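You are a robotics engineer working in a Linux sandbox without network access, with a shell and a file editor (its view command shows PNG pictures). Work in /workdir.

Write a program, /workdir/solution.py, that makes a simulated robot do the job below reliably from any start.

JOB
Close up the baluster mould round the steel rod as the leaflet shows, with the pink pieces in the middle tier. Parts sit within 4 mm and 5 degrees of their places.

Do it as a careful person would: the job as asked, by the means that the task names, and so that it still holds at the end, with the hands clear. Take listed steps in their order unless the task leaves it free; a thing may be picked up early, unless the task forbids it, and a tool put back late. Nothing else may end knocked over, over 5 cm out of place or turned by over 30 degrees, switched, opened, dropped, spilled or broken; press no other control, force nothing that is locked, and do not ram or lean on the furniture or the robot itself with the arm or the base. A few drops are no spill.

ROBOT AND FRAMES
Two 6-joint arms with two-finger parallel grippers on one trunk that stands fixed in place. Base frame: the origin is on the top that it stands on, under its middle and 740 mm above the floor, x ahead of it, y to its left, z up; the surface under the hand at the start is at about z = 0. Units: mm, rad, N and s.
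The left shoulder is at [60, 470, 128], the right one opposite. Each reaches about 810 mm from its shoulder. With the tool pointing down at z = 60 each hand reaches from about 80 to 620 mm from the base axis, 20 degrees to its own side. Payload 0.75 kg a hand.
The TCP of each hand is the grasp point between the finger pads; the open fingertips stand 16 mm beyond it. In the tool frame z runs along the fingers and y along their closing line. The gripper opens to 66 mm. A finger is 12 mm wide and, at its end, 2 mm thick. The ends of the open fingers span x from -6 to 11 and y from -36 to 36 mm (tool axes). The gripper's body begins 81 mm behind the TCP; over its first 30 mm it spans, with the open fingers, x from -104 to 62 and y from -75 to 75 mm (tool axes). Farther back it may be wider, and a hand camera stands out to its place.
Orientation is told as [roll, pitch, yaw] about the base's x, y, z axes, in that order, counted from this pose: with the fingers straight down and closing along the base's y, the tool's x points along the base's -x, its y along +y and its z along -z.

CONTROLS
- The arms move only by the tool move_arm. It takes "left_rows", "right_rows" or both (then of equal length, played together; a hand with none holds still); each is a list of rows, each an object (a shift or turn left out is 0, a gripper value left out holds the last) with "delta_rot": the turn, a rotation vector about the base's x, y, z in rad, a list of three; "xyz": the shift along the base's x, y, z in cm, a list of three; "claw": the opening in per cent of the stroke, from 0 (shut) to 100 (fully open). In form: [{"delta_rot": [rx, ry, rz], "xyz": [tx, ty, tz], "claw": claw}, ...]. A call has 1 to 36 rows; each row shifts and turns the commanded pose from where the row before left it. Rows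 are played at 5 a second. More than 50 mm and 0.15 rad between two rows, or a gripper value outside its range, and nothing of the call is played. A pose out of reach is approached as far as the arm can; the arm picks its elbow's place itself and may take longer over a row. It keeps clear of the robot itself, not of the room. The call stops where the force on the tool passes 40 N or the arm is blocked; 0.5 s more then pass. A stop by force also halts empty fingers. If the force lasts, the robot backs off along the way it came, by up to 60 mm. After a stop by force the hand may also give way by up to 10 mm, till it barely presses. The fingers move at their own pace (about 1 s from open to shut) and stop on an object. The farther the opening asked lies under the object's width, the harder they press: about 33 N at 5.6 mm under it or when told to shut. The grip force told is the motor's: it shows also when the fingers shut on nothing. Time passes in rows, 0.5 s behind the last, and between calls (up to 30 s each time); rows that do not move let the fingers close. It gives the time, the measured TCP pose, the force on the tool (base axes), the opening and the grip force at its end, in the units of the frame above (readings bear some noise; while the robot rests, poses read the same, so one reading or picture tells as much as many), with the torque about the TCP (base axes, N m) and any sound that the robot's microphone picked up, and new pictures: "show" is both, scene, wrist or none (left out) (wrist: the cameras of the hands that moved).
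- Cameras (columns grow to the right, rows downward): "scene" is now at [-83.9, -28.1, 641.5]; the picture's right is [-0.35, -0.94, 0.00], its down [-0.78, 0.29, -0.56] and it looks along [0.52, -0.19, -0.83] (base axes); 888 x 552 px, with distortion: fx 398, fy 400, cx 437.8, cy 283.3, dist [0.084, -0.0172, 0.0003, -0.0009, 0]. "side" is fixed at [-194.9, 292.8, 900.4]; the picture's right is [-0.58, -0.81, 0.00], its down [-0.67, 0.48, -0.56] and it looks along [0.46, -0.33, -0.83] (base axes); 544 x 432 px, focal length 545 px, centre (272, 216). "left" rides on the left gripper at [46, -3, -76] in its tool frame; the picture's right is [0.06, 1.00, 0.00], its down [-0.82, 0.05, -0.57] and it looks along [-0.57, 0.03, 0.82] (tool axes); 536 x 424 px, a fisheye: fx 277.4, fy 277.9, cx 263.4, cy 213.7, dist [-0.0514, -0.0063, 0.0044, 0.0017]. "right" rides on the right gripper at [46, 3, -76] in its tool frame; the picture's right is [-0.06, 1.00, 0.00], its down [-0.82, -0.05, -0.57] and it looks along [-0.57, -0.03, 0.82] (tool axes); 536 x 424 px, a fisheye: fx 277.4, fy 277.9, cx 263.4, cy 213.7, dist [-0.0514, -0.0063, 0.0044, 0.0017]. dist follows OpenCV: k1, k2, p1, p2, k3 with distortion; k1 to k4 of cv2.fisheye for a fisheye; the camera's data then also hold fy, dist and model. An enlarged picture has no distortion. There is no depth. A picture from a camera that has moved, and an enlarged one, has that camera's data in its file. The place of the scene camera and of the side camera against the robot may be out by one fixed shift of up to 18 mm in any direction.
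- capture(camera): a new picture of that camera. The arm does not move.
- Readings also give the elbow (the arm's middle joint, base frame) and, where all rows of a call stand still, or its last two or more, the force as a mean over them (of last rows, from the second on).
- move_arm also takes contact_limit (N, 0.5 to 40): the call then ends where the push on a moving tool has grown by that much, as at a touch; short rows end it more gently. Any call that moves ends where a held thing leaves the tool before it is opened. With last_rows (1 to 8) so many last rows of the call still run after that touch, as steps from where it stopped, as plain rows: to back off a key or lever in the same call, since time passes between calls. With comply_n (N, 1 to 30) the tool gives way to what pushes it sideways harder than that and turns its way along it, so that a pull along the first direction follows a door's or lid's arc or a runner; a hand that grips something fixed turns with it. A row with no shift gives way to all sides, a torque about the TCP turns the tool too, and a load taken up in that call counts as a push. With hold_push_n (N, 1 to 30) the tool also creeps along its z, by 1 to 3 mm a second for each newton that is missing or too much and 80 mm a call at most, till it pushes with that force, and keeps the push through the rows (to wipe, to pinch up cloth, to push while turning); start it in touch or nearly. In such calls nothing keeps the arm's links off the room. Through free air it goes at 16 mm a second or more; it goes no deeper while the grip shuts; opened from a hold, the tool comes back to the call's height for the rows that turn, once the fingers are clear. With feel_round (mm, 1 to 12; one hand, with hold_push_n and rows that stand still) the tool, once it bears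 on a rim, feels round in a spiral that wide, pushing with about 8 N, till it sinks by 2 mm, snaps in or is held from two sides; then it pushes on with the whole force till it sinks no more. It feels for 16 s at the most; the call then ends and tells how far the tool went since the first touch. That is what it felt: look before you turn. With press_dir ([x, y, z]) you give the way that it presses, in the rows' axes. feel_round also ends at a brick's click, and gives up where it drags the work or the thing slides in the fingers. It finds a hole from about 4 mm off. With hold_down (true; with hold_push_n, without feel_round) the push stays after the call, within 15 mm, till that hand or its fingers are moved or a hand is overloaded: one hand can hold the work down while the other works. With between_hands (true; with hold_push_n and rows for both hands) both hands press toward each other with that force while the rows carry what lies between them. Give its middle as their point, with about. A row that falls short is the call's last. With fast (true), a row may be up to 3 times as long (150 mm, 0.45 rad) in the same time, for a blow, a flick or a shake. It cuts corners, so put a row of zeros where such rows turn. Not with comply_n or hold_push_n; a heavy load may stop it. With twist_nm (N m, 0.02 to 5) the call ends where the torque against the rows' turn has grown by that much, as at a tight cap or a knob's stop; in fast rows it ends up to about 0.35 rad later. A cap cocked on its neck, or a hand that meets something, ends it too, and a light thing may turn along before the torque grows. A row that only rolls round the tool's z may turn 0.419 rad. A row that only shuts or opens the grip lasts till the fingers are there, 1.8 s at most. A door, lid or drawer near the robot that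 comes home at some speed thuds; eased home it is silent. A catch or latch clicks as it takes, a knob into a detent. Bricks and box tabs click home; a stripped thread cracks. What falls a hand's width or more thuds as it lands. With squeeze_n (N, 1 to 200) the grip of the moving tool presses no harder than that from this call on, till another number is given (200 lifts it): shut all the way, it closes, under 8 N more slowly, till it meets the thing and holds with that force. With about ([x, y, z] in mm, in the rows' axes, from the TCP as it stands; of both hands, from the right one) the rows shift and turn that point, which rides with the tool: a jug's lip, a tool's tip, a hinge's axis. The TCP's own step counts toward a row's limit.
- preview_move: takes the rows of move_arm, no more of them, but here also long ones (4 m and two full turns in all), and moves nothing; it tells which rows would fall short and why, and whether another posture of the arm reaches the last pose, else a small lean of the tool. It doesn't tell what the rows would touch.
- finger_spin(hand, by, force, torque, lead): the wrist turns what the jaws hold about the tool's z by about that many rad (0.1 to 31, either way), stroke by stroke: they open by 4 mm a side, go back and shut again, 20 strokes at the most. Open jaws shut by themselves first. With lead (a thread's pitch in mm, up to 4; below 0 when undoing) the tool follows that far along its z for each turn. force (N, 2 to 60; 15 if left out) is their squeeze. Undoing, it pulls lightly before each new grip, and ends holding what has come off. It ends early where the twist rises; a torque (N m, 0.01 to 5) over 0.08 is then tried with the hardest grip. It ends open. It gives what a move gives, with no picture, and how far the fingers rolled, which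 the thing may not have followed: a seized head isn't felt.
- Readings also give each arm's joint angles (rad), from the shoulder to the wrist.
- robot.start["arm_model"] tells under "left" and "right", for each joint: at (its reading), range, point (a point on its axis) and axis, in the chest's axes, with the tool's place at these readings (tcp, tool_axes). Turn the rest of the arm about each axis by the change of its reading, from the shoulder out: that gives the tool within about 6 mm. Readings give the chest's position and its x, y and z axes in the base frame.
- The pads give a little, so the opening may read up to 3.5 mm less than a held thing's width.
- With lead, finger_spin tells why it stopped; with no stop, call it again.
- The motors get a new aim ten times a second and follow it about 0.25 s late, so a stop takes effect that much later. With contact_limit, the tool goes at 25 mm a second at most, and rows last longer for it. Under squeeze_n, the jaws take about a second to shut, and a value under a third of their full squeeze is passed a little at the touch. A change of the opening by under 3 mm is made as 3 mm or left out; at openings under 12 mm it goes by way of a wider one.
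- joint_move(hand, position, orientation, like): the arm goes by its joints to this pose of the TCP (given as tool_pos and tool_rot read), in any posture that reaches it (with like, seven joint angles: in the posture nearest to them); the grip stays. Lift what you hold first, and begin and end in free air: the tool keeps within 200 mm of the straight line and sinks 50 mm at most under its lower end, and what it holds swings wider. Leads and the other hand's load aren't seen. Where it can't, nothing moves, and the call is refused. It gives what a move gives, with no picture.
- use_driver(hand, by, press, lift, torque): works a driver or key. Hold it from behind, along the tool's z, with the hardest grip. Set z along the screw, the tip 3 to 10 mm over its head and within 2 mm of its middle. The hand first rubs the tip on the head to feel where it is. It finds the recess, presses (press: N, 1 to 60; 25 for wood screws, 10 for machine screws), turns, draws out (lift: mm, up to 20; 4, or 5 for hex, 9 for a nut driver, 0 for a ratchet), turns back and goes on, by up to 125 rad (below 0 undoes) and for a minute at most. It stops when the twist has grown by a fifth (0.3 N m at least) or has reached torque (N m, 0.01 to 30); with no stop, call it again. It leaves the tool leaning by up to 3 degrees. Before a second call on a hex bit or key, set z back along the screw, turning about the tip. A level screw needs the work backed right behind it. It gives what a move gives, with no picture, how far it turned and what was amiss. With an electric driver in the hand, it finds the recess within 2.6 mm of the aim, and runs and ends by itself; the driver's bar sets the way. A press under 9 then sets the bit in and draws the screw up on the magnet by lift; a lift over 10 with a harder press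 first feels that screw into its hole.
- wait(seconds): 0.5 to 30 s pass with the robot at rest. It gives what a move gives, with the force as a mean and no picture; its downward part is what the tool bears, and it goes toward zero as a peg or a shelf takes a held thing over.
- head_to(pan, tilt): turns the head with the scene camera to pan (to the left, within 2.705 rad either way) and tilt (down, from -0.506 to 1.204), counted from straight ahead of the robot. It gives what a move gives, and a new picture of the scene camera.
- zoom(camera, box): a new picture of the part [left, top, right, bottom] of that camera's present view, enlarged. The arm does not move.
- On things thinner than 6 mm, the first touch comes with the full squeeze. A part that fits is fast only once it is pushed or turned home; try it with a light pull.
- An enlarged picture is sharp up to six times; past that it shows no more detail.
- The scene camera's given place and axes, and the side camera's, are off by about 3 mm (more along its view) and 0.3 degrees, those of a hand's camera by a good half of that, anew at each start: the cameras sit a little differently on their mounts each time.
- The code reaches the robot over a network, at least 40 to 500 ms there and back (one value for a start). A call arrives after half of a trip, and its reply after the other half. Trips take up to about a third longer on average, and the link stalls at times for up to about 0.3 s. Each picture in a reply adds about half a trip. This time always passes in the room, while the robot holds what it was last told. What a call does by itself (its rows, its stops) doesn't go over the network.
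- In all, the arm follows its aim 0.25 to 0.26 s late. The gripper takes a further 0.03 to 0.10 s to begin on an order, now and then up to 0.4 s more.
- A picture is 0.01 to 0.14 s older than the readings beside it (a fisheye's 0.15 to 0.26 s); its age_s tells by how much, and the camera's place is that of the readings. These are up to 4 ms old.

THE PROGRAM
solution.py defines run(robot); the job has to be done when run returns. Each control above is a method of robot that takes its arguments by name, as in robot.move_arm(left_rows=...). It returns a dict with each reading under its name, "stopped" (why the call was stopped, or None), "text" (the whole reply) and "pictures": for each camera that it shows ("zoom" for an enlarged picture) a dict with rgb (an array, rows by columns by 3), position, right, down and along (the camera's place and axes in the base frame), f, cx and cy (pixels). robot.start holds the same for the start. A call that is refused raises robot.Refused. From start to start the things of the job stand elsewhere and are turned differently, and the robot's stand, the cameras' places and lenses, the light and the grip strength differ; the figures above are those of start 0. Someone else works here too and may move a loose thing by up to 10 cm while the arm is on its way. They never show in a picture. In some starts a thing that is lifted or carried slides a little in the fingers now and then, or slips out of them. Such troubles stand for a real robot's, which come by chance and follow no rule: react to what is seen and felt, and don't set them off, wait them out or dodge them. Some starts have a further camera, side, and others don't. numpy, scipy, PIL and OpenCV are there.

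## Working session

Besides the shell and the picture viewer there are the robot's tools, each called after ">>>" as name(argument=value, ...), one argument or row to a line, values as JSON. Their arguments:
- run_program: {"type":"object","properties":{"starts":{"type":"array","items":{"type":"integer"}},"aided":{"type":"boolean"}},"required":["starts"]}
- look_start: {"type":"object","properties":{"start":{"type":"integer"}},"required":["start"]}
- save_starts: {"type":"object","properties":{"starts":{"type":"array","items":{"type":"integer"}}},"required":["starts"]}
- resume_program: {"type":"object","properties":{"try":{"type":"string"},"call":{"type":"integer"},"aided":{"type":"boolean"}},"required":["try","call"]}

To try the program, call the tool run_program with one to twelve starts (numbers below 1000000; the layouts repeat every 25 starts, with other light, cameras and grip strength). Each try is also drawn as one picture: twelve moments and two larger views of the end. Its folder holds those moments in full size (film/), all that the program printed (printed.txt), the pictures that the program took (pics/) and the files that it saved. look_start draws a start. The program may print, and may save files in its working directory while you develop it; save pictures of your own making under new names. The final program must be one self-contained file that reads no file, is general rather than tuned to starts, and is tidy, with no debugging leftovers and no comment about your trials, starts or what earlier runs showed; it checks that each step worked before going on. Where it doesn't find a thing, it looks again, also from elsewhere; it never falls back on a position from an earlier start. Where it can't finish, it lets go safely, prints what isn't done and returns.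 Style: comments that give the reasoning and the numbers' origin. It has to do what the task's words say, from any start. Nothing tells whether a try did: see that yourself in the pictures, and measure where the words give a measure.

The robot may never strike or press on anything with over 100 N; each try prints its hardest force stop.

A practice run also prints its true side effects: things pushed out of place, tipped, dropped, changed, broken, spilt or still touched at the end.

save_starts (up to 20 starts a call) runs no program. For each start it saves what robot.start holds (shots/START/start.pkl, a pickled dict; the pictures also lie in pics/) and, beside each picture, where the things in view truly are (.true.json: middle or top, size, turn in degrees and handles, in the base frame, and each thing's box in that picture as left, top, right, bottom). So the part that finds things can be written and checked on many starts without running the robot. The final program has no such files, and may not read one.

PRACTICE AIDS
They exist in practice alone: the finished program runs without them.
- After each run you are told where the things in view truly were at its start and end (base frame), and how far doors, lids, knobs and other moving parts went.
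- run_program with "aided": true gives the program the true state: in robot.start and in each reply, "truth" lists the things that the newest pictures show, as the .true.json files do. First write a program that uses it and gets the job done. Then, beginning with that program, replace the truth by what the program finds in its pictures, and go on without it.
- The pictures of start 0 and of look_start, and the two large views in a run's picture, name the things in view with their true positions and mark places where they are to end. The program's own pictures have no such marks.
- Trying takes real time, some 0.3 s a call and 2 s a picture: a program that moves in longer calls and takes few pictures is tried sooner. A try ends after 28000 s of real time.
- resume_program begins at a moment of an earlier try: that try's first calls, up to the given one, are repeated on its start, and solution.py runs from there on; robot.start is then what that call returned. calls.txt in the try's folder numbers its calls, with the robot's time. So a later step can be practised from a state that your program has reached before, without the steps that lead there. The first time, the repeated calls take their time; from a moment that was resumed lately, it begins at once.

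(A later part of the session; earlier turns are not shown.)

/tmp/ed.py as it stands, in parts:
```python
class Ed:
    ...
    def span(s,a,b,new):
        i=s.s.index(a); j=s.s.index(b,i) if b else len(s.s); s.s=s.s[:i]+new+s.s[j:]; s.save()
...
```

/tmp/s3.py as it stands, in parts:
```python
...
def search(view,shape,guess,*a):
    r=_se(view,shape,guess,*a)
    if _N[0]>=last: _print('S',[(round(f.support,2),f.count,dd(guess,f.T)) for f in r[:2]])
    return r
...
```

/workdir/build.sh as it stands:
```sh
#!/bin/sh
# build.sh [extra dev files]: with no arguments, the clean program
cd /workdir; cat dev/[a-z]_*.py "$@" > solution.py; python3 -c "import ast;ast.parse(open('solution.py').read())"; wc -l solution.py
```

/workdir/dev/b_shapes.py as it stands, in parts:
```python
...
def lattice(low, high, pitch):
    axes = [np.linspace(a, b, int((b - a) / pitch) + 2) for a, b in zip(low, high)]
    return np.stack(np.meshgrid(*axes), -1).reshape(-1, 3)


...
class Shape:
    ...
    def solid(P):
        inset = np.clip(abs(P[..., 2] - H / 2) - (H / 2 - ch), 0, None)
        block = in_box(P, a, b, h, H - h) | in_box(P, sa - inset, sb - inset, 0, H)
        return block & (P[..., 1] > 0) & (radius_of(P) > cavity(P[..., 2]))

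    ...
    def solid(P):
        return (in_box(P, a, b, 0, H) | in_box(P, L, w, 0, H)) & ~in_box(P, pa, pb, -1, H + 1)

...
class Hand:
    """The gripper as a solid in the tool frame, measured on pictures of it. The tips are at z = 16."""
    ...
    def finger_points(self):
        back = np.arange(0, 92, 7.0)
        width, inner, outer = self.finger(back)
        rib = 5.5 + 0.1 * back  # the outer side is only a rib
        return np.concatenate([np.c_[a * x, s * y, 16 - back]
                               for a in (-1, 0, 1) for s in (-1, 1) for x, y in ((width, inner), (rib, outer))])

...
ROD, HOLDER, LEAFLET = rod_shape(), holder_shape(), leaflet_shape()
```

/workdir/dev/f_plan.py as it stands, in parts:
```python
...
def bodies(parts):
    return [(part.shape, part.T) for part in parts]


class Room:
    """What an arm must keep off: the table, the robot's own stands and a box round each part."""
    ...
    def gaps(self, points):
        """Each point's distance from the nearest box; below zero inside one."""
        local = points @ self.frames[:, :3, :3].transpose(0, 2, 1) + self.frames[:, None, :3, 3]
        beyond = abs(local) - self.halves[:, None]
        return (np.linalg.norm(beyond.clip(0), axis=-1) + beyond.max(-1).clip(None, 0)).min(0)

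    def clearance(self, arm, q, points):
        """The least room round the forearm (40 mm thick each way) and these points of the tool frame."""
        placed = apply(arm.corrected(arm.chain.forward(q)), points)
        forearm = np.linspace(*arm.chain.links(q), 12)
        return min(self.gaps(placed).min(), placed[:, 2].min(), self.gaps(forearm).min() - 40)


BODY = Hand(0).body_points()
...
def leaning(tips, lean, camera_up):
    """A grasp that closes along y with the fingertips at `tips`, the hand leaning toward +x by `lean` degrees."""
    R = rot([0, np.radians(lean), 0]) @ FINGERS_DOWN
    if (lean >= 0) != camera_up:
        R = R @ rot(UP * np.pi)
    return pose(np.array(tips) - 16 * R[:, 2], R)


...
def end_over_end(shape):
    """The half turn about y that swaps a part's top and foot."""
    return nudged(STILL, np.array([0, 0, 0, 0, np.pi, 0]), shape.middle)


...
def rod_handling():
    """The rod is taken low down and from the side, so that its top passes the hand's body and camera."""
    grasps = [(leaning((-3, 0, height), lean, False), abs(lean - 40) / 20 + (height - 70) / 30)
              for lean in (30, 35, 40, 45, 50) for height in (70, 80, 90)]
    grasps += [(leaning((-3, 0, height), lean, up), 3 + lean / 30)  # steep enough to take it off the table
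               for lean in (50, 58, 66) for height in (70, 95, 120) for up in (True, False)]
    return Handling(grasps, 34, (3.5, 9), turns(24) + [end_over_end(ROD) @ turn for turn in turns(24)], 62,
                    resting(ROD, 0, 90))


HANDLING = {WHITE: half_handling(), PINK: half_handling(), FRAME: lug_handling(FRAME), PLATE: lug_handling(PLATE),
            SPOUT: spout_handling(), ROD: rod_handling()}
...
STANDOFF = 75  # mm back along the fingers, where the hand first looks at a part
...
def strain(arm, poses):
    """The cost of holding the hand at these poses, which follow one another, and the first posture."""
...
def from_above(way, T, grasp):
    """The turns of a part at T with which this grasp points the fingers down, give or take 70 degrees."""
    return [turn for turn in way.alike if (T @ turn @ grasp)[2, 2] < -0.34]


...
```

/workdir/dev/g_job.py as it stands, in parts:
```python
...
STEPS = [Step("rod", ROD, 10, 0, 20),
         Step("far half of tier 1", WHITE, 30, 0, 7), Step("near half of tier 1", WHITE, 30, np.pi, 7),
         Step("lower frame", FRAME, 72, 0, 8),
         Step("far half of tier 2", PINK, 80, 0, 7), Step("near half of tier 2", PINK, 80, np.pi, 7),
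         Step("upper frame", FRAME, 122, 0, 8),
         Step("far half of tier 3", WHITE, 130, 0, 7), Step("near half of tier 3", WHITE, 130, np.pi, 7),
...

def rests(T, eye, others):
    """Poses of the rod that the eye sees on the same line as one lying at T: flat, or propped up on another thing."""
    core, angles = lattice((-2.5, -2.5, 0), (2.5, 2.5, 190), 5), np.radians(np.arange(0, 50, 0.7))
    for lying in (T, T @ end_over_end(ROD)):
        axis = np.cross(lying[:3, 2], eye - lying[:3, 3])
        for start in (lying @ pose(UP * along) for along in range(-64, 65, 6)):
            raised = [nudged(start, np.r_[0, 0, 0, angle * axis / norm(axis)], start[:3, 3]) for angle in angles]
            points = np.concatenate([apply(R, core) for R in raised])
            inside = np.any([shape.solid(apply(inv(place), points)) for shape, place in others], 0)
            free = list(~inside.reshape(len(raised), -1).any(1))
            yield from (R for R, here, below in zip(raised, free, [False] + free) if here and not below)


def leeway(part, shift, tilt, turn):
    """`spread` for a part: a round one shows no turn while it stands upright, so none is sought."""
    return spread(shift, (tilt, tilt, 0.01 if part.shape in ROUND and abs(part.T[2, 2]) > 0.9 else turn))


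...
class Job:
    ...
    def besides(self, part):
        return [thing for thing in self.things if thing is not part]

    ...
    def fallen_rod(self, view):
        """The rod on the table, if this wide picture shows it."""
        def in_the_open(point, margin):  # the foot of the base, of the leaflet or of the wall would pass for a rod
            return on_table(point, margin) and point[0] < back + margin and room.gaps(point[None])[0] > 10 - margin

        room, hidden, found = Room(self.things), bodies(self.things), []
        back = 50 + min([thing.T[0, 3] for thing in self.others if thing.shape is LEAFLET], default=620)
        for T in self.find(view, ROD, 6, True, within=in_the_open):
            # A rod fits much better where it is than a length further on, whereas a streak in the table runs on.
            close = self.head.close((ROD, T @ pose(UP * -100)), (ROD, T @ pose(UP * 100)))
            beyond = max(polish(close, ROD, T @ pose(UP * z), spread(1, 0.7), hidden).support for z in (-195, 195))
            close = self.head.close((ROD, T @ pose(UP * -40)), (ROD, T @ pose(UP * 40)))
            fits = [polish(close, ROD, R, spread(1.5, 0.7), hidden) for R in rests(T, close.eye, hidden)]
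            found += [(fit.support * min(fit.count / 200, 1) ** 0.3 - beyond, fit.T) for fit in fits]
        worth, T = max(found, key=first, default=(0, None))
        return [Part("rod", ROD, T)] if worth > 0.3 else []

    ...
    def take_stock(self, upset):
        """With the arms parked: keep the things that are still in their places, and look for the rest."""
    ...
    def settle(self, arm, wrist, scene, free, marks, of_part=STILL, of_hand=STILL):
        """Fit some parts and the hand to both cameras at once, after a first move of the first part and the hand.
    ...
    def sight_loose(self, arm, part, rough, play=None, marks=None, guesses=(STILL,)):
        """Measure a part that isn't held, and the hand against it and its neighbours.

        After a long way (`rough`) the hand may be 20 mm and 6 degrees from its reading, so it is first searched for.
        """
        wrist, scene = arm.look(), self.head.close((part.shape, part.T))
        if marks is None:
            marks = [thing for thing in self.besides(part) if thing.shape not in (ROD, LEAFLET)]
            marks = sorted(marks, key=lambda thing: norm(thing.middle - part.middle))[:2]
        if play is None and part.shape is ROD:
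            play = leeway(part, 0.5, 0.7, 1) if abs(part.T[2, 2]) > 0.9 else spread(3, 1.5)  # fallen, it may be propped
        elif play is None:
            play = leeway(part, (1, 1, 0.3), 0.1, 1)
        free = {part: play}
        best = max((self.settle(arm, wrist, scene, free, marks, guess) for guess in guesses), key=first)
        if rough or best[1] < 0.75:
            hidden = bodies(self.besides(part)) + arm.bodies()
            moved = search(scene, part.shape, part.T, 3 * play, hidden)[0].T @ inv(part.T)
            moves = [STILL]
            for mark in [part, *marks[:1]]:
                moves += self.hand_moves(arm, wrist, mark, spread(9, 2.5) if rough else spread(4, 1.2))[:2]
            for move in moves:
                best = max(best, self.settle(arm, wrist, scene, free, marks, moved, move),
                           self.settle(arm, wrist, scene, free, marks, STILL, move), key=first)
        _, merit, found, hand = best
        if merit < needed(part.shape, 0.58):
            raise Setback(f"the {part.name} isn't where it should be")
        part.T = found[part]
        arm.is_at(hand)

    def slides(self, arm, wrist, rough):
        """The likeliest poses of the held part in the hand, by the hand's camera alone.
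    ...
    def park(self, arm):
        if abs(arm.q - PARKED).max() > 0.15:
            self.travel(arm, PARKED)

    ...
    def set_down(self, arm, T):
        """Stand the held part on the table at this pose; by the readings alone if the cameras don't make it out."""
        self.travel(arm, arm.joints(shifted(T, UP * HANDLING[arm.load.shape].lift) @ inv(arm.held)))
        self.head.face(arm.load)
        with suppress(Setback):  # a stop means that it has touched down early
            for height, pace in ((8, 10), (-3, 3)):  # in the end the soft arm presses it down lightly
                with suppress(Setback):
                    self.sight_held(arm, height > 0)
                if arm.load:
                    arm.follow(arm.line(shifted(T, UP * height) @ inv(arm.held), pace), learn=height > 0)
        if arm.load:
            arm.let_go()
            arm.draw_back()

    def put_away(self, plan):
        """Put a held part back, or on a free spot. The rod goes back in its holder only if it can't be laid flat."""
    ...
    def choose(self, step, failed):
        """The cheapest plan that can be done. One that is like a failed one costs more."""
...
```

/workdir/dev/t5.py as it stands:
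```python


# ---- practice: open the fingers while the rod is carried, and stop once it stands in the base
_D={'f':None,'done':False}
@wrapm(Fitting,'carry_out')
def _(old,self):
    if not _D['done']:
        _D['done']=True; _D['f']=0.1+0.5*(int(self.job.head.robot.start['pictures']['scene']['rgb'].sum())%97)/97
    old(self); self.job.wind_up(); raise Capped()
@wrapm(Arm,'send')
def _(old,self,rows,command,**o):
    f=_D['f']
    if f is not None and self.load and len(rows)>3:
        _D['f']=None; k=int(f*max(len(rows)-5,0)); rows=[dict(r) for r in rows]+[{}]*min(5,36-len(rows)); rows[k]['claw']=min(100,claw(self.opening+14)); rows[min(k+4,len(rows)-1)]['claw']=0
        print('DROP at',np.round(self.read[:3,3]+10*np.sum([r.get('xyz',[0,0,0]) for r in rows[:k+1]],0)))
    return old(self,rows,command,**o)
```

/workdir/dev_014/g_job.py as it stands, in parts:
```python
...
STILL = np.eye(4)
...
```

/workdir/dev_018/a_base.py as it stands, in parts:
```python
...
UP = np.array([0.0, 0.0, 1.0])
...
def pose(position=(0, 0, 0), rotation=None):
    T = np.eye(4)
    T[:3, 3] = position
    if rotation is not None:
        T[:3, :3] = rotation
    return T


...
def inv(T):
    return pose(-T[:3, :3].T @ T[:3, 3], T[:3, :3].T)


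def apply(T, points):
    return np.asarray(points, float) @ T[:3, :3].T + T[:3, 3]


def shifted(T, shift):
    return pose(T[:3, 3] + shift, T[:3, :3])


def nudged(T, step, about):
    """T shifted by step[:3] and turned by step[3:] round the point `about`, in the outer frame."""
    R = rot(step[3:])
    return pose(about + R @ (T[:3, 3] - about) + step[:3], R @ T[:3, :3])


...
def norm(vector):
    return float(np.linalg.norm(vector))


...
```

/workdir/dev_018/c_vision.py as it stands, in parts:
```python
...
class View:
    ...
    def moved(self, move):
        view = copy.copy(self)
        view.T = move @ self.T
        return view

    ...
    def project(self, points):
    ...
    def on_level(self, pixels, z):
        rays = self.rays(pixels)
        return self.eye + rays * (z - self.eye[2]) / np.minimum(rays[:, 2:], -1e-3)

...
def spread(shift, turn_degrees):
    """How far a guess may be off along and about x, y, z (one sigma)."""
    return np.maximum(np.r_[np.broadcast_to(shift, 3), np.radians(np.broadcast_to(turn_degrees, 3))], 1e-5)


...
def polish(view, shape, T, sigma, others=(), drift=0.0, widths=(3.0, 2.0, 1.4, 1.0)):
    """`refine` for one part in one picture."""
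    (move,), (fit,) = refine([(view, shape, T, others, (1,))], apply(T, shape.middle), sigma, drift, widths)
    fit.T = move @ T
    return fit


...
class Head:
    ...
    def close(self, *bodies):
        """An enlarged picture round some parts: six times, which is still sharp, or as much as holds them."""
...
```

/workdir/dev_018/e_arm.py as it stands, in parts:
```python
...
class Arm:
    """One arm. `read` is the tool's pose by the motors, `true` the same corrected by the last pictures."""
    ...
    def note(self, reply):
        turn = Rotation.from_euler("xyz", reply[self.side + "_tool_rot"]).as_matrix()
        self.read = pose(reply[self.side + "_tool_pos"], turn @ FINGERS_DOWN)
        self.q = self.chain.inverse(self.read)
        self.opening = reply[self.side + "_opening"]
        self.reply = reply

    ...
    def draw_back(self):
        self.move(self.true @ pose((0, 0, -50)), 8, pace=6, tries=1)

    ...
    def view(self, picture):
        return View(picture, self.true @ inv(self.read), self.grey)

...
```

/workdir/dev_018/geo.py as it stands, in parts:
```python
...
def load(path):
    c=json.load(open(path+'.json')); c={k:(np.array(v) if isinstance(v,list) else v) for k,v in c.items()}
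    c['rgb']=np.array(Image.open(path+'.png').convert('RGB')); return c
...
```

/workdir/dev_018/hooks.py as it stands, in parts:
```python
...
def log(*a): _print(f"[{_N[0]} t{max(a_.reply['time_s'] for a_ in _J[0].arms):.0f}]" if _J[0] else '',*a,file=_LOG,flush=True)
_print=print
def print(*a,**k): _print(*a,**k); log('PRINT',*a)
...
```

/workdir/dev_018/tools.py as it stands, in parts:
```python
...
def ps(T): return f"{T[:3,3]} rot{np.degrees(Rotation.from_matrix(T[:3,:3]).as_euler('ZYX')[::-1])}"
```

```bash
cd /workdir; cat > /tmp/e17.py <<'E'
exec(open('/workdir/dev/ed.txt').read())
g=Ed('g_job.py')
g.span('def rests(T, eye, others):','def leeway','''def rests(T, view, others):
    """Poses of a fallen rod that a view shows on the same line as T: flat, or propped up on another thing."""
    core, angles = lattice((-2.5, -2.5, 0), (2.5, 2.5, 190), 5), np.radians(np.arange(0, 50, 0.7))
    a, b = view.on_level(view.project(apply(T, np.outer((0, 190), UP))), 4)
    level = Rotation.align_vectors([b - a], [T[:3, 2]])[0].as_matrix() @ T[:3, :3]
    for turn in (STILL, end_over_end(ROD)):
        lying = pose((a + b) / 2 - level @ ROD.middle, level) @ turn
        axis = np.cross(lying[:3, 2], view.eye - lying[:3, 3])
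        for start in (lying @ pose(UP * along) for along in range(-64, 65, 5)):
            raised = [nudged(start, np.r_[0, 0, 0, angle * axis / norm(axis)], start[:3, 3]) for angle in angles]
            points = np.concatenate([apply(R, core) for R in raised])
            inside = np.any([shape.solid(apply(inv(place), points)) for shape, place in others], 0)
            free = list(~inside.reshape(len(raised), -1).any(1))
            yield from (R @ turn for R, here, below in zip(raised, free, [False] + free) if here and not below)


''')
g.rep("rests(T, close.eye, hidden)","rests(T, close, hidden)")
g.rep('''        if play is None and part.shape is ROD:
            play = leeway(part, 0.5, 0.7, 1) if abs(part.T[2, 2]) > 0.9 else spread(3, 1.5)  # fallen, it may be propped
        elif play is None:
            play = leeway(part, (1, 1, 0.3), 0.1, 1)
''','''        fallen = part.shape is ROD and abs(part.T[2, 2]) < 0.9
        if play is None and part.shape is ROD:
            play = spread(2, 1) if fallen else leeway(part, 0.5, 0.7, 1)
        elif play is None:
            play = leeway(part, (1, 1, 0.3), 0.1, 1)
''')
g.rep('''                           self.settle(arm, wrist, scene, free, marks, STILL, move), key=first)
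''','''                           self.settle(arm, wrist, scene, free, marks, STILL, move), key=first)
            if fallen and rough:  # one camera alone hardly tells how steeply it is propped
                views = scene, wrist.moved(best[3] @ inv(arm.true))
                T = max(rests(part.T, scene, bodies(self.besides(part))),
                        key=lambda T: sum(polish(view, ROD, T, play, hidden).support for view in views))
                trial = self.settle(arm, wrist, scene, free, marks, T @ inv(part.T), best[3] @ inv(arm.true))
                best = max(best, trial, key=first)
''')
g.rep('''                arm.draw_back()
            self.park(arm)
        self.take_stock(upset)''','''                with suppress(Setback):  # out of reach that way, the hand leaves upward
                    arm.draw_back()
            self.park(arm)
        self.take_stock(upset)''')
E
python3 /tmp/e17.py;  awk 'length>120{print FILENAME": "FNR": "length}' dev/[a-z]_*.py
cat > /tmp/s7.py <<'E'
exec(open('/workdir/dev/tools.py').read()); exec(open('/workdir/dev/replay.txt').read())
class Stop(Exception): pass
def cf(self,p): self.robot.preview_move(); return True
for rn,i in (('024_start55',2),('023_start55',2),('024_start59',2),('024_start56',2),('023_start60',2),('023_start84',2),('020_start59',2)):
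    d='/workdir/runs/'+rn; cp=sorted(int(f[-7:-3]) for f in glob.glob(d+'/cp*.gz'))[i]
    job,plan=state(rn,cp); rod=[p for p in job.loose if p.shape is ROD][0]; arm=job.arms[0]; R=job.head.robot._r
    k=min(k for k in R.R if k>cp and R.R[k][2].get('show')); arm=job.arms['right_rows' in R.R[k][2]]
    arm.note(R.R[k-1][3]); R.k=k-1; before=rod.middle; t=time.time(); _S['plan']=None
    try: job.sight_loose(arm,rod,True)
    except Setback as e: _print(e)
    _print(rn,before,'->',rod.middle,round(np.degrees(np.arcsin(rod.T[2,2]))),f'{time.time()-t:.1f}s',open('/tmp/rp/log.txt').read().split('\n')[-2][14:70])
E
python3 /tmp/s7.py
```

```text
024_start55 [480.2 121.5  49.9] -> [504.  165.3  36.6] 17 5.0s e x12 5.4s m0.58 29/217 72/218 62/304 79/89 dh [ 0.3  3.
023_start55 [532.1 179.3   4.2] -> [499.8 164.7  34.5] -19 5.5s e x12 5.9s m0.73 75/163 78/241 60/95 83/114 dh [ 2.1  4.
024_start59 [495.3  49.3  30.9] -> [490.8  47.8  34.4] 18 3.6s e x12 4.0s m0.67 61/227 87/109 72/170 49/40 dh [-3.4  1.
024_start56 [498.6 -27.4   4.1] -> [498.9 -27.5   3.7] 0 5.1s e x12 5.5s m0.77 70/184 90/202 72/282 84/53 dh [ 12.9 -1
023_start60 [371.7 -21.4   4.1] -> [370.4 -21.8   5.8] 1 4.1s e x12 4.5s m0.55 44/196 90/103 70/229 31/256 dh [-17.   
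023_start84 [559.7  40.5   4. ] -> [562.1   8.7   2.6] -1 3.2s e x12 3.6s m0.74 66/237 84/225 86/39 72/44 dh [ 5.4 -0.9
020_start59 [548.2  79.1   6.7] -> [542.   75.5  11.5] 11 4.8s ee x12 5.2s m0.69 44/219 79/186 78/109 92/82 dh [11.9  3
```

```bash
cd /workdir; ./build.sh dev/hooks.py dev/t5.py
```

```text
2125 solution.py
```

>>> run_program(
  starts=[61,55,57],
)

```text
start 61: the program ran to its end; ended at 99 s after 165 calls; force stops 0; side effects: none; picture: runs/025_start61/film.png
truly, at the start (base frame, mm): steel rod middle [541.0, 308.0, 101.0], turned -71.0 degrees; white mould piece middle [178.0, 94.0, 25.0], turned -113.0 degrees; white mould piece middle [408.0, 321.0, 25.0], turned 102.0 degrees; blue frame middle [158.0, -98.0, 8.0], turned -88.0 degrees; pink mould piece middle [148.0, 242.0, 25.0], turned -55.0 degrees; pink mould piece middle [457.0, 196.0, 25.0], turned 117.0 degrees; blue frame middle [233.0, -320.0, 8.0], turned 35.0 degrees; white mould piece middle [307.0, 203.0, 25.0], turned -76.0 degrees; white mould piece middle [313.0, 343.0, 25.0], turned 95.0 degrees; green top plate middle [437.0, -191.0, 10.0], turned 107.0 degrees; pouring spout middle [589.0, -347.0, 19.0], turned -180.0 degrees; leaflet middle [657.0, 39.0, 133.0], turned -91.0 degrees; rod holder middle [541.0, 308.0, 18.0], turned -71.0 degrees
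truly, at the end (base frame, mm): steel rod middle [494.0, 151.0, 4.0], turned 146.0 degrees; white mould piece middle [178.0, 94.0, 25.0], turned -113.0 degrees; white mould piece middle [408.0, 321.0, 25.0], turned 102.0 degrees; blue frame middle [158.0, -98.0, 8.0], turned -88.0 degrees; pink mould piece middle [148.0, 242.0, 25.0], turned -55.0 degrees; pink mould piece middle [455.0, 195.0, 25.0], turned 115.0 degrees; blue frame middle [233.0, -320.0, 8.0], turned 35.0 degrees; white mould piece middle [307.0, 203.0, 25.0], turned -76.0 degrees; white mould piece middle [313.0, 343.0, 25.0], turned 95.0 degrees; green top plate middle [437.0, -191.0, 10.0], turned 107.0 degrees; pouring spout middle [589.0, -347.0, 19.0], turned -180.0 degrees; rod holder middle [540.0, 308.0, 18.0], turned -71.0 degrees
DROP at [506. 211. 182.]
setback: it left the fingers
setback: no arm can take the rod
setback: no arm can take the rod
setback: no arm can take the rod
setback: no arm can take the rod
setback: no arm can take the rod
setback: no arm can take the rod
setback: no arm can take the rod
not done: rod, far half of tier 1, near half of tier 1, lower frame, far half of tier 2, near half of tier 2, upper frame, far half of tier 3, near half of tier 3, top plate, spout
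left 11 calls 165 real 213 cpu 39

start 55: the program ran to its end; ended at 203 s after 175 calls; force stops 0; side effects: none; picture: runs/025_start55/film.png
truly, at the start (base frame, mm): steel rod middle [501.0, 258.0, 101.0], turned -68.0 degrees; white mould piece middle [166.0, 153.0, 25.0], turned -102.0 degrees; white mould piece middle [398.0, 342.0, 25.0], turned 78.0 degrees; blue frame middle [488.0, -39.0, 8.0], turned 89.0 degrees; pink mould piece middle [173.0, 301.0, 25.0], turned -101.0 degrees; pink mould piece middle [449.0, 145.0, 25.0], turned 89.0 degrees; blue frame middle [260.0, -379.0, 8.0], turned -90.0 degrees; white mould piece middle [322.0, 202.0, 25.0], turned -88.0 degrees; white mould piece middle [316.0, 376.0, 25.0], turned 100.0 degrees; green top plate middle [447.0, -276.0, 10.0], turned -31.0 degrees; pouring spout middle [428.0, -415.0, 19.0], turned -145.0 degrees; rod holder middle [501.0, 258.0, 18.0], turned -68.0 degrees; leaflet middle [662.0, 49.0, 133.0], turned -89.0 degrees
truly, at the end (base frame, mm): steel rod middle [412.0, 130.0, 4.0], turned 7.0 degrees; white mould piece middle [166.0, 153.0, 25.0], turned -102.0 degrees; white mould piece middle [398.0, 342.0, 25.0], turned 78.0 degrees; blue frame middle [488.0, -39.0, 8.0], turned 89.0 degrees; pink mould piece middle [173.0, 301.0, 25.0], turned -101.0 degrees; pink mould piece middle [452.0, 146.0, 25.0], turned 90.0 degrees; blue frame middle [260.0, -379.0, 8.0], turned -90.0 degrees; white mould piece middle [322.0, 202.0, 25.0], turned -88.0 degrees; white mould piece middle [316.0, 376.0, 25.0], turned 100.0 degrees; green top plate middle [447.0, -276.0, 10.0], turned -31.0 degrees; pouring spout middle [428.0, -415.0, 19.0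], turned -145.0 degrees; rod holder middle [501.0, 258.0, 18.0], turned -68.0 degrees
DROP at [488. 215. 181.]
setback: it left the fingers
setback: no arm can take the rod
setback: no arm can take the rod
setback: no arm can take the rod
setback: no arm can take the rod
setback: no arm can take the rod
setback: no arm can take the rod
setback: no arm can take the rod
not done: rod, far half of tier 1, near half of tier 1, lower frame, far half of tier 2, near half of tier 2, upper frame, far half of tier 3, near half of tier 3, top plate, spout
left 11 calls 175 real 304 cpu 55

start 57: the program ran to its end; ended at 206 s after 121 calls; force stops 0; side effects: none; picture: runs/025_start57/film.png
truly, at the start (base frame, mm): steel rod middle [515.0, 188.0, 101.0], turned -113.0 degrees; white mould piece middle [186.0, 6.0, 25.0], turned -97.0 degrees; white mould piece middle [419.0, 203.0, 25.0], turned 95.0 degrees; blue frame middle [93.0, -231.0, 8.0], turned -70.0 degrees; pink mould piece middle [113.0, 232.0, 25.0], turned -77.0 degrees; pink mould piece middle [391.0, 74.0, 25.0], turned 97.0 degrees; blue frame middle [257.0, -457.0, 8.0], turned 121.0 degrees; white mould piece middle [307.0, 94.0, 25.0], turned -66.0 degrees; white mould piece middle [310.0, 242.0, 25.0], turned 91.0 degrees; green top plate middle [550.0, -457.0, 10.0], turned 179.0 degrees; pouring spout middle [397.0, -595.0, 19.0], turned 123.0 degrees; rod holder middle [515.0, 188.0, 18.0], turned -113.0 degrees; leaflet middle [623.0, -91.0, 133.0], turned -95.0 degrees
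truly, at the end (base frame, mm): steel rod middle [320.0, -100.0, 105.0], turned -108.0 degrees; white mould piece middle [186.0, 6.0, 25.0], turned -97.0 degrees; white mould piece middle [419.0, 203.0, 25.0], turned 95.0 degrees; blue frame middle [93.0, -231.0, 8.0], turned -70.0 degrees; pink mould piece middle [113.0, 232.0, 25.0], turned -77.0 degrees; pink mould piece middle [391.0, 74.0, 25.0], turned 97.0 degrees; blue frame middle [257.0, -457.0, 8.0], turned 121.0 degrees; white mould piece middle [307.0, 94.0, 25.0], turned -66.0 degrees; white mould piece middle [310.0, 242.0, 25.0], turned 91.0 degrees; green top plate middle [550.0, -457.0, 10.0], turned 179.0 degrees; pouring spout middle [397.0, -595.0, 19.0], turned 123.0 degrees; rod holder middle [516.0, 187.0, 18.0], turned -113.0 degrees
DROP at [442.  28. 158.]
setback: it left the fingers
left 10 calls 121 real 295 cpu 52
```

```bash
cd /workdir; cat > /tmp/s8.py <<'E'
exec(open('/workdir/dev/tools.py').read()); exec(open('/workdir/dev/replay.txt').read())
from collections import Counter
for rn in ('025_start61','025_start55'):
    d='/workdir/runs/'+rn; cp=sorted(int(f[-7:-3]) for f in glob.glob(d+'/cp*.gz'))[2]
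    job,plan=state(rn,cp); rod=[p for p in job.loose if p.shape is ROD][0]; way=HANDLING[ROD]; room=Room(job.besides(rod))
    _print(rn,rod.middle,rod.T[:3,2],rod.T[2,:3],'base',job.stack[0].T[:2,3]); C=Counter(); rows=[]
    for arm in job.arms:
      for g,c in way.grasps:
        for turn in from_above(way,rod.T,g):
            hand=rod.T@turn@g
            cost,ps_=strain(arm,[hand@pose((0,0,-STANDOFF)),hand,shifted(hand,UP*way.lift)])
            if cost==np.inf: C['reach']+=1; continue
            fi=apply(hand,Hand(way.gap).finger_points())
            if fi[:,2].min()<-6.5: C['dip']+=1; continue
            a,b=room.gaps(fi).min(),room.clearance(arm,ps_[1],BODY)
            C['fingers' if a<.5 else 'body' if b<6 else 'ok']+=1; rows.append((round(float(min(a,b-5)),1),round(a),round(b),round(g[2,3]),round(np.degrees(np.arccos(-g[2,2])))))
    _print(C,sorted(rows)[-4:])
E
python3 /tmp/s8.py
```

```text
025_start61 [486.8 153.8   3.6] [0.6 0.8 0. ] [-1. -0.  0.] base [312.3   2.9]
Counter({'reach': 818, 'dip': 220, 'fingers': 78}) [(-1.0, -1, 33, 128, 58), (-0.8, -1, 5, 127, 66), (-0.8, -1, 5, 127, 66), (-0.4, 0, 22, 130, 50)]
025_start55 [423.5 126.8   4. ] [-0.1  1.   0. ] [-1. -0.  0.] base [332.   -3.9]
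Counter({'reach': 715, 'dip': 335, 'fingers': 66}) [(-8.2, -8, 2, 102, 66), (-8.2, -8, 2, 102, 66), (-5.6, -6, 0, 127, 66), (-5.6, -6, 2, 127, 66)]
```

```bash
cd /workdir; python3 - <<'E'
exec(open('/workdir/dev/ed.txt').read())
f=Ed('f_plan.py')
f.rep('''    grasps += [(leaning((-3, 0, height), lean, up), 3 + lean / 30)  # steep enough to take it off the table
               for lean in (50, 58, 66) for height in (70, 95, 120) for up in (True, False)]''','''    # These are steep enough to take it off the table, wherever it has room beside it.
    grasps += [(leaning((-3, 0, height), lean, up), 3 + lean / 30 + abs(height - 95) / 50)
               for lean in (50, 58, 66) for height in (70, 95, 120, 145, 165) for up in (True, False)]''')
E
cat > /tmp/s5.py <<'E'
exec(open('/workdir/dev/tools.py').read()); exec(open('/workdir/dev/replay.txt').read())
Arm.can_follow=lambda s,p:True
for rn,i in (('025_start61',2),('025_start55',2),('020_start59',3),('020_start59',0)):
    cp=sorted(int(f[-7:-3]) for f in glob.glob('/workdir/runs/'+rn+'/cp*.gz'))[i]; job,plan=state(rn,cp); t=time.time()
    try: p=job.choose(STEPS[0],[]); _print(rn,round(p.cost,1),p.arm.side,p.step is not None,ps(p.start@p.grasp),round(p.grasp[2,3]),round(time.time()-t,1))
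    except Setback as e: _print(rn,e)
E
python3 /tmp/s5.py; sed -n 50,62p runs/025_start55/log.txt | grep -v cand | head -0; ls runs/025_start55/cp* runs/025_start61/cp* | head -20 | tr '\n' ' '
```

```text
025_start61 8.0 left True [453.7 105.6  14. ] r[-180.    32.1 -124.5] 153 4.9
025_start55 10.2 left True [414.2 202.7  15.8] r[180.   23.8  97. ] 172 3.1
020_start59 12.1 left True [557.8  83.3  15.2] r[163.7  23.2  71.4] 102 1.1
020_start59 1.7 left True [537.9 187.1  85.9] r[179.9  50.1  88. ] 80 2.7
runs/025_start55/cp0029.gz runs/025_start55/cp0045.gz runs/025_start55/cp0097.gz runs/025_start55/cp0110.gz runs/025_start55/cp0123.gz runs/025_start55/cp0136.gz runs/025_start55/cp0149.gz runs/025_start55/cp0162.gz runs/025_start55/cp0175.gz runs/025_start61/cp0029.gz runs/025_start61/cp0044.gz runs/025_start61/cp0087.gz runs/025_start61/cp0100.gz runs/025_start61/cp0113.gz runs/025_start61/cp0126.gz runs/025_start61/cp0139.gz runs/025_start61/cp0152.gz runs/025_start61/cp0165.gz 
```

```bash
cd /workdir; ./build.sh dev/hooks.py dev/t5.py
```

```text
2126 solution.py
```

>>> run_program(
  starts=[61,55],
)

```text
start 61: the program ran to its end; ended at 187 s after 146 calls; force stops 0; side effects: none; picture: runs/026_start61/film.png
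truly, at the start (base frame, mm): steel rod middle [541.0, 308.0, 101.0], turned -71.0 degrees; white mould piece middle [178.0, 94.0, 25.0], turned -113.0 degrees; white mould piece middle [408.0, 321.0, 25.0], turned 102.0 degrees; blue frame middle [158.0, -98.0, 8.0], turned -88.0 degrees; pink mould piece middle [148.0, 242.0, 25.0], turned -55.0 degrees; pink mould piece middle [457.0, 196.0, 25.0], turned 117.0 degrees; blue frame middle [233.0, -320.0, 8.0], turned 35.0 degrees; white mould piece middle [307.0, 203.0, 25.0], turned -76.0 degrees; white mould piece middle [313.0, 343.0, 25.0], turned 95.0 degrees; green top plate middle [437.0, -191.0, 10.0], turned 107.0 degrees; pouring spout middle [589.0, -347.0, 19.0], turned -180.0 degrees; leaflet middle [657.0, 39.0, 133.0], turned -91.0 degrees; rod holder middle [541.0, 308.0, 18.0], turned -71.0 degrees
truly, at the end (base frame, mm): steel rod middle [320.0, 0.0, 105.0], turned 16.0 degrees; white mould piece middle [178.0, 94.0, 25.0], turned -113.0 degrees; white mould piece middle [408.0, 321.0, 25.0], turned 102.0 degrees; blue frame middle [158.0, -98.0, 8.0], turned -88.0 degrees; pink mould piece middle [148.0, 242.0, 25.0], turned -55.0 degrees; pink mould piece middle [454.0, 195.0, 25.0], turned 113.0 degrees; blue frame middle [233.0, -320.0, 8.0], turned 35.0 degrees; white mould piece middle [307.0, 203.0, 25.0], turned -76.0 degrees; white mould piece middle [313.0, 343.0, 25.0], turned 95.0 degrees; green top plate middle [437.0, -191.0, 10.0], turned 107.0 degrees; pouring spout middle [589.0, -347.0, 19.0], turned -180.0 degrees; rod holder middle [541.0, 308.0, 18.0], turned -71.0 degrees
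DROP at [507. 211. 182.]
setback: it left the fingers
setback: something holds the right arm back
left 10 calls 146 real 279 cpu 56

start 55: the program ran to its end; ended at 258 s after 155 calls; force stops 0; side effects: none; picture: runs/026_start55/film.png
truly, at the start (base frame, mm): steel rod middle [501.0, 258.0, 101.0], turned -68.0 degrees; white mould piece middle [166.0, 153.0, 25.0], turned -102.0 degrees; white mould piece middle [398.0, 342.0, 25.0], turned 78.0 degrees; blue frame middle [488.0, -39.0, 8.0], turned 89.0 degrees; pink mould piece middle [173.0, 301.0, 25.0], turned -101.0 degrees; pink mould piece middle [449.0, 145.0, 25.0], turned 89.0 degrees; blue frame middle [260.0, -379.0, 8.0], turned -90.0 degrees; white mould piece middle [322.0, 202.0, 25.0], turned -88.0 degrees; white mould piece middle [316.0, 376.0, 25.0], turned 100.0 degrees; green top plate middle [447.0, -276.0, 10.0], turned -31.0 degrees; pouring spout middle [428.0, -415.0, 19.0], turned -145.0 degrees; rod holder middle [501.0, 258.0, 18.0], turned -68.0 degrees; leaflet middle [662.0, 49.0, 133.0], turned -89.0 degrees
truly, at the end (base frame, mm): steel rod middle [320.0, 0.0, 105.0], turned -54.0 degrees; white mould piece middle [166.0, 153.0, 25.0], turned -102.0 degrees; white mould piece middle [398.0, 342.0, 25.0], turned 78.0 degrees; blue frame middle [488.0, -39.0, 8.0], turned 89.0 degrees; pink mould piece middle [173.0, 301.0, 25.0], turned -101.0 degrees; pink mould piece middle [449.0, 145.0, 25.0], turned 91.0 degrees; blue frame middle [260.0, -379.0, 8.0], turned -90.0 degrees; white mould piece middle [322.0, 202.0, 25.0], turned -88.0 degrees; white mould piece middle [316.0, 376.0, 25.0], turned 100.0 degrees; green top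 plate middle [447.0, -276.0, 10.0], turned -31.0 degrees; pouring spout middle [428.0, -415.0, 19.0], turned -145.0 degrees; rod holder middle [501.0, 258.0, 18.0], turned -68.0 degrees
DROP at [488. 214. 179.]
setback: it left the fingers
setback: something holds the right arm back
left 10 calls 155 real 338 cpu 52
```

```bash
cd /workdir; for s in 61 55; do grep -v "cand " runs/026_start$s/log.txt | grep -B7 -A1 "something holds" | cut -c1-200; done; python3 - <<'E'
import pickle,re
for s in (61,55):
    n0=int(re.search(r'\[(\d+) t\d+\] PRINT setback: something',open(f'/workdir/runs/026_start{s}/log.txt').read()).group(1))
    f=open(f'/workdir/runs/026_start{s}/rec.pkl','rb')
    while True:
        try: n,name,k,r,c=pickle.load(f)
        except EOFError: break
        if n0-3<=n<=n0: print(n,r['right_tool_pos'],r['right_ft_force'],r['right_joint angles'],[l for l in r['text'].split('\n') if 'row' in l][:1])
E
```

```text
[89 t94]   see x12 5.1s m0.62 30/219 89/147 68/206 76/59 dh [-1.2  7.8 -1.2 -0.2 -0.3 -1. ] off[-28.7 -30.5  49.9  -0.   -0.5  -1. ] moved[-3.  -1.  -0.3]
[90 t100]   move 1 [2.2 0.2]
[92 t101]   see x11 1.5s m0.69 52/197 89/135 68/85 79/49 dh [-5.1 -3.7  0.8  0.7  1.4 -0.8] off[-21.3 -19.8  32.    0.7   1.6  -0.8] moved[3.5 1.2 0.2]
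[95 t108]   move 3 [6.6 0.7]
[97 t108]   see x11 1.4s m0.78 77/161 90/125 59/46 93/29 dh [-0.6 -4.  -1.   1.1  1.4  0.3] off[-0.8 -3.4  7.2  1.3  0.9  0.2] moved[1.6 0.7 0.2]
[100 t114]   move 3 [7.9 1. ]
[101 t116]   grip 6.8
[102 t118] PRINT setback: something holds the right arm back
[103 t126]   travel right miss [ 5.   0.2 -5.2] q [-0.0, -0.12, 1.56, 0.0, 1.72, -0.0]
[102 t146]   see x12 4.7s m0.71 59/202 83/225 74/86 80/16 dh [12.7 -1.7 -0.5 -0.5  1.1 -0.2] off[ -7.4 -47.2  55.5  -0.6   1.5  -0.4] moved[ 1.6  0.3 -0. ]
[104 t156]   move 2 [0.8 0.2]
[106 t157]   see x11 1.5s m0.73 63/170 89/150 65/58 86/43 dh [ 0.4 -2.1  1.   0.   0.   0.2] off[ -7.6 -18.4  25.1  -0.7   0.2  -0.2] moved[-2.6 -0.7  0.5]
[109 t165]   move 3 [7.7 0.9]
[111 t167]   see x1 0.1s m0.78 70/134 89/129 73/52 91/38 dh [-0.2  0.5 -0.7  0.3  0.2  0. ] off[ 2.9  1.5  5.9  1.  -0.2 -0.5] moved[-0.8 -0.3  0.1]
[114 t173]   move 3 [6.9 0.9]
[115 t174]   grip 6.7
[116 t177] PRINT setback: something holds the right arm back
[117 t185]   travel right miss [-1.9  0.   0.3] q [0.0, -0.16, 1.58, 0.0, 1.72, -0.01]
99 [474.2, 92.7, 20.4] [1.0, 1.1, 12.6] [0.944, 0.953, 0.0, 0.894, -0.049, 0.581, 0.003] []
100 [474.2, 92.7, 20.2] [1.8, 0.8, 13.4] [0.942, 0.955, 0.0, 0.894, -0.037, 0.579, -0.003] []
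101 [464.5, 100.0, 19.9] [-7.6, -5.0, 9.5] [0.958, 0.955, 0.0, 0.894, -0.033, 0.578, -0.003] []
102 [463.1, 97.3, 54.4] [14.9, 20.9, -1.6] [0.958, 0.922, 0.0, 0.822, -0.026, 0.721, -0.014] []
113 [496.4, 78.4, 18.9] [-10.5, -11.9, 5.3] [0.852, 0.976, 0.0, 0.86, 0.291, 0.611, -0.457] []
114 [496.2, 78.9, 18.8] [-5.1, -5.5, 7.4] [0.852, 0.977, 0.0, 0.86, 0.293, 0.614, -0.468] []
115 [487.4, 84.0, 18.6] [-2.3, 0.7, 10.5] [0.866, 0.976, 0.0, 0.859, 0.291, 0.621, -0.463] []
116 [483.9, 82.1, 53.8] [3.1, 2.5, -4.0] [0.869, 0.944, 0.0, 0.782, 0.239, 0.77, -0.405] []
```

```bash
cd /workdir; ./build.sh; python3 - <<'E'
import ast,re
src=open('/workdir/solution.py').read(); t=ast.parse(src)
names=set()
for n in ast.walk(t):
    if isinstance(n,(ast.FunctionDef,ast.ClassDef)): names.add(n.name)
    if isinstance(n,ast.Name) and isinstance(n.ctx,ast.Store): names.add(n.id)
    if isinstance(n,ast.alias): names.add((n.asname or n.name).split('.')[0])
print('once only:',[n for n in names if len(re.findall(r'\b'+n+r'\b',src))<2 and not n.startswith('__')])
print('long:',[i for i,l in enumerate(src.split('\n')) if len(l)>120])
print([l.strip() for l in src.split('\n') if re.search(r'open\(|pickle|TODO|debug|trial[s ]|start \d|run \d',l) and '#' in l or 'open(' in l])
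E
sed -n 1,32p solution.py; rm -rf dev_026; cp -r dev dev_026; ./build.sh dev/hooks.py
```

```text
1962 solution.py
once only: []
long: []
['def in_the_open(point, margin):  # the foot of the base, of the leaflet or of the wall would pass for a rod']
"""Close the baluster mould round its steel rod, in the leaflet's order, with the pink halves in the middle tier.

The fits have about 1 mm of play, while the soft arms lie some millimetres and degrees from where they read. So
nothing is done by the readings alone: edge models of the parts are fitted to the scene camera's enlarged picture
and the hand camera's picture at once, which tells where the part, its seat and the hand truly are. Each step is
planned, picked, fitted, let go and looked at. After a setback the hands draw back, everything is sought afresh,
and the step is planned again. Lengths are in mm, angles in rad unless degrees are named; poses are 4 x 4 matrices.
"""
import copy
from collections import namedtuple
from contextlib import suppress
from functools import cache

import cv2
import numpy as np
from scipy.spatial.transform import Rotation

UP = np.array([0.0, 0.0, 1.0])
STILL = np.eye(4)


# ----------------------------------------------------------------------------- poses
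def rot(vector):
    return Rotation.from_rotvec(np.asarray(vector, float)).as_matrix()


def rotvec(matrix):
    return Rotation.from_matrix(matrix).as_rotvec()


def pose(position=(0, 0, 0), rotation=None):
    T = np.eye(4)
2110 solution.py
```

>>> run_program(
  starts=[59,52,54,58],
)

```text
start 59: the program ran to its end; ended at 845 s after 511 calls; force stops 0; side effects: none; picture: runs/027_start59/film.png
truly, at the start (base frame, mm): steel rod middle [548.0, 170.0, 101.0], turned -77.0 degrees; white mould piece middle [140.0, 17.0, 25.0], turned -122.0 degrees; white mould piece middle [427.0, 197.0, 25.0], turned 89.0 degrees; blue frame middle [129.0, -151.0, 8.0], turned 18.0 degrees; pink mould piece middle [109.0, 208.0, 25.0], turned -82.0 degrees; pink mould piece middle [454.0, -3.0, 25.0], turned 118.0 degrees; blue frame middle [264.0, -339.0, 8.0], turned -156.0 degrees; white mould piece middle [255.0, 111.0, 25.0], turned -89.0 degrees; white mould piece middle [302.0, 237.0, 25.0], turned 100.0 degrees; green top plate middle [458.0, -303.0, 10.0], turned -90.0 degrees; pouring spout middle [526.0, -564.0, 19.0], turned 113.0 degrees; leaflet middle [658.0, -173.0, 133.0], turned -92.0 degrees; rod holder middle [548.0, 170.0, 18.0], turned -77.0 degrees
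truly, at the end (base frame, mm): steel rod middle [320.0, -100.0, 105.0], turned -105.0 degrees; white mould piece middle [342.0, -101.0, 55.0], turned -90.0 degrees; white mould piece middle [298.0, -101.0, 55.0], turned 90.0 degrees; blue frame middle [320.0, -101.0, 130.0], turned -87.0 degrees; pink mould piece middle [342.0, -100.0, 105.0], turned -88.0 degrees; pink mould piece middle [298.0, -101.0, 105.0], turned 92.0 degrees; blue frame middle [320.0, -101.0, 80.0], turned 91.0 degrees; white mould piece middle [342.0, -99.0, 155.0], turned -86.0 degrees; white mould piece middle [299.0, -102.0, 155.0], turned 94.0 degrees; green top plate middle [321.0, -101.0, 182.0], turned -86.0 degrees; pouring spout middle [320.0, -102.0, 201.0], turned 145.0 degrees
setback: it left the fingers
setback: the frame isn't where it should be
setback: it left the fingers
the mould is closed
left 0 calls 511 real 1407 cpu 162

start 52: the program ran to its end; ended at 834 s after 471 calls; force stops 0; side effects: none; picture: runs/027_start52/film.png
truly, at the start (base frame, mm): steel rod middle [497.0, 216.0, 101.0], turned -53.0 degrees; white mould piece middle [135.0, 11.0, 25.0], turned -101.0 degrees; white mould piece middle [393.0, 199.0, 25.0], turned 95.0 degrees; blue frame middle [123.0, -159.0, 8.0], turned -65.0 degrees; pink mould piece middle [175.0, 170.0, 25.0], turned -121.0 degrees; pink mould piece middle [511.0, -27.0, 25.0], turned 83.0 degrees; blue frame middle [313.0, -425.0, 8.0], turned -143.0 degrees; white mould piece middle [272.0, 84.0, 25.0], turned -82.0 degrees; white mould piece middle [303.0, 260.0, 25.0], turned 95.0 degrees; green top plate middle [477.0, -232.0, 10.0], turned -97.0 degrees; pouring spout middle [602.0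, -394.0, 19.0], turned -37.0 degrees; rod holder middle [497.0, 216.0, 18.0], turned -53.0 degrees; leaflet middle [660.0, -123.0, 133.0], turned -88.0 degrees
truly, at the end (base frame, mm): steel rod middle [320.0, -100.0, 105.0], turned -63.0 degrees; white mould piece middle [343.0, -100.0, 55.0], turned -90.0 degrees; white mould piece middle [299.0, -100.0, 55.0], turned 90.0 degrees; blue frame middle [320.0, -100.0, 80.0], turned -90.0 degrees; pink mould piece middle [343.0, -100.0, 105.0], turned -90.0 degrees; pink mould piece middle [298.0, -100.0, 105.0], turned 90.0 degrees; blue frame middle [320.0, -100.0, 130.0], turned -89.0 degrees; white mould piece middle [342.0, -100.0, 155.0], turned -90.0 degrees; white mould piece middle [299.0, -100.0, 155.0], turned 90.0 degrees; green top plate middle [320.0, -100.0, 182.0], turned -89.0 degrees; pouring spout middle [320.0, -101.0, 201.0], turned 49.0 degrees; rod holder middle [494.0, 217.0, 18.0], turned -53.0 degrees
setback: the frame isn't where it should be
the mould is closed
left 0 calls 471 real 1432 cpu 137

start 54: the program ran to its end; ended at 759 s after 475 calls; force stops 0; side effects: none; picture: runs/027_start54/film.png
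truly, at the start (base frame, mm): steel rod middle [482.0, 307.0, 101.0], turned -88.0 degrees; white mould piece middle [157.0, 144.0, 25.0], turned -93.0 degrees; white mould piece middle [413.0, 363.0, 25.0], turned 89.0 degrees; blue frame middle [275.0, -183.0, 8.0], turned -15.0 degrees; pink mould piece middle [234.0, 323.0, 25.0], turned -101.0 degrees; pink mould piece middle [467.0, 159.0, 25.0], turned 101.0 degrees; blue frame middle [248.0, -396.0, 8.0], turned -161.0 degrees; white mould piece middle [289.0, 187.0, 25.0], turned -78.0 degrees; white mould piece middle [322.0, 360.0, 25.0], turned 79.0 degrees; green top plate middle [466.0, -203.0, 10.0], turned -93.0 degrees; pouring spout middle [473.0, -2.0, 19.0], turned -168.0 degrees; rod holder middle [482.0, 307.0, 18.0], turned -88.0 degrees; leaflet middle [646.0, 63.0, 133.0], turned -93.0 degrees
truly, at the end (base frame, mm): steel rod middle [320.0, 0.0, 105.0], turned -104.0 degrees; white mould piece middle [343.0, 0.0, 155.0], turned -90.0 degrees; white mould piece middle [299.0, 0.0, 55.0], turned 90.0 degrees; blue frame middle [321.0, 0.0, 80.0], turned -89.0 degrees; pink mould piece middle [343.0, 1.0, 105.0], turned -89.0 degrees; pink mould piece middle [299.0, 0.0, 105.0], turned 90.0 degrees; blue frame middle [321.0, 1.0, 130.0], turned 90.0 degrees; white mould piece middle [343.0, 0.0, 55.0], turned -90.0 degrees; white mould piece middle [299.0, 0.0, 155.0], turned 90.0 degrees; green top plate middle [321.0, 1.0, 182.0], turned -90.0 degrees; pouring spout middle [320.0, 1.0, 201.0], turned -168.0 degrees; rod holder middle [483.0, 307.0, 18.0], turned -88.0 degrees
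the mould is closed
left 0 calls 475 real 1456 cpu 136

start 58: the program ran to its end; ended at 847 s after 485 calls; force stops 0; side effects: none; picture: runs/027_start58/film.png
truly, at the start (base frame, mm): steel rod middle [471.0, 232.0, 101.0], turned -84.0 degrees; white mould piece middle [204.0, 191.0, 25.0], turned -113.0 degrees; white mould piece middle [408.0, 412.0, 25.0], turned 84.0 degrees; blue frame middle [134.0, -58.0, 8.0], turned -85.0 degrees; pink mould piece middle [230.0, 382.0, 25.0], turned -93.0 degrees; pink mould piece middle [442.0, 122.0, 25.0], turned 111.0 degrees; blue frame middle [196.0, -329.0, 8.0], turned 49.0 degrees; white mould piece middle [306.0, 241.0, 25.0], turned -82.0 degrees; white mould piece middle [315.0, 426.0, 25.0], turned 79.0 degrees; green top plate middle [492.0, -169.0, 10.0], turned -101.0 degrees; pouring spout middle [454.0, -388.0, 19.0], turned -28.0 degrees; rod holder middle [471.0, 232.0, 18.0], turned -84.0 degrees; leaflet middle [656.0, 157.0, 133.0], turned -91.0 degrees
truly, at the end (base frame, mm): steel rod middle [320.0, 50.0, 105.0], turned -104.0 degrees; white mould piece middle [342.0, 50.0, 155.0], turned -90.0 degrees; white mould piece middle [298.0, 50.0, 155.0], turned 90.0 degrees; blue frame middle [320.0, 50.0, 80.0], turned -90.0 degrees; pink mould piece middle [343.0, 51.0, 105.0], turned -90.0 degrees; pink mould piece middle [299.0, 51.0, 105.0], turned 91.0 degrees; blue frame middle [320.0, 51.0, 130.0], turned -90.0 degrees; white mould piece middle [343.0, 50.0, 55.0], turned -90.0 degrees; white mould piece middle [299.0, 49.0, 55.0], turned 90.0 degrees; green top plate middle [319.0, 49.0, 182.0], turned -90.0 degrees; pouring spout middle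 [319.0, 50.0, 201.0], turned -57.0 degrees; rod holder middle [472.0, 231.0, 18.0], turned -84.0 degrees
setback: the white half isn't where it should be
the mould is closed
left 0 calls 485 real 1405 cpu 126
```

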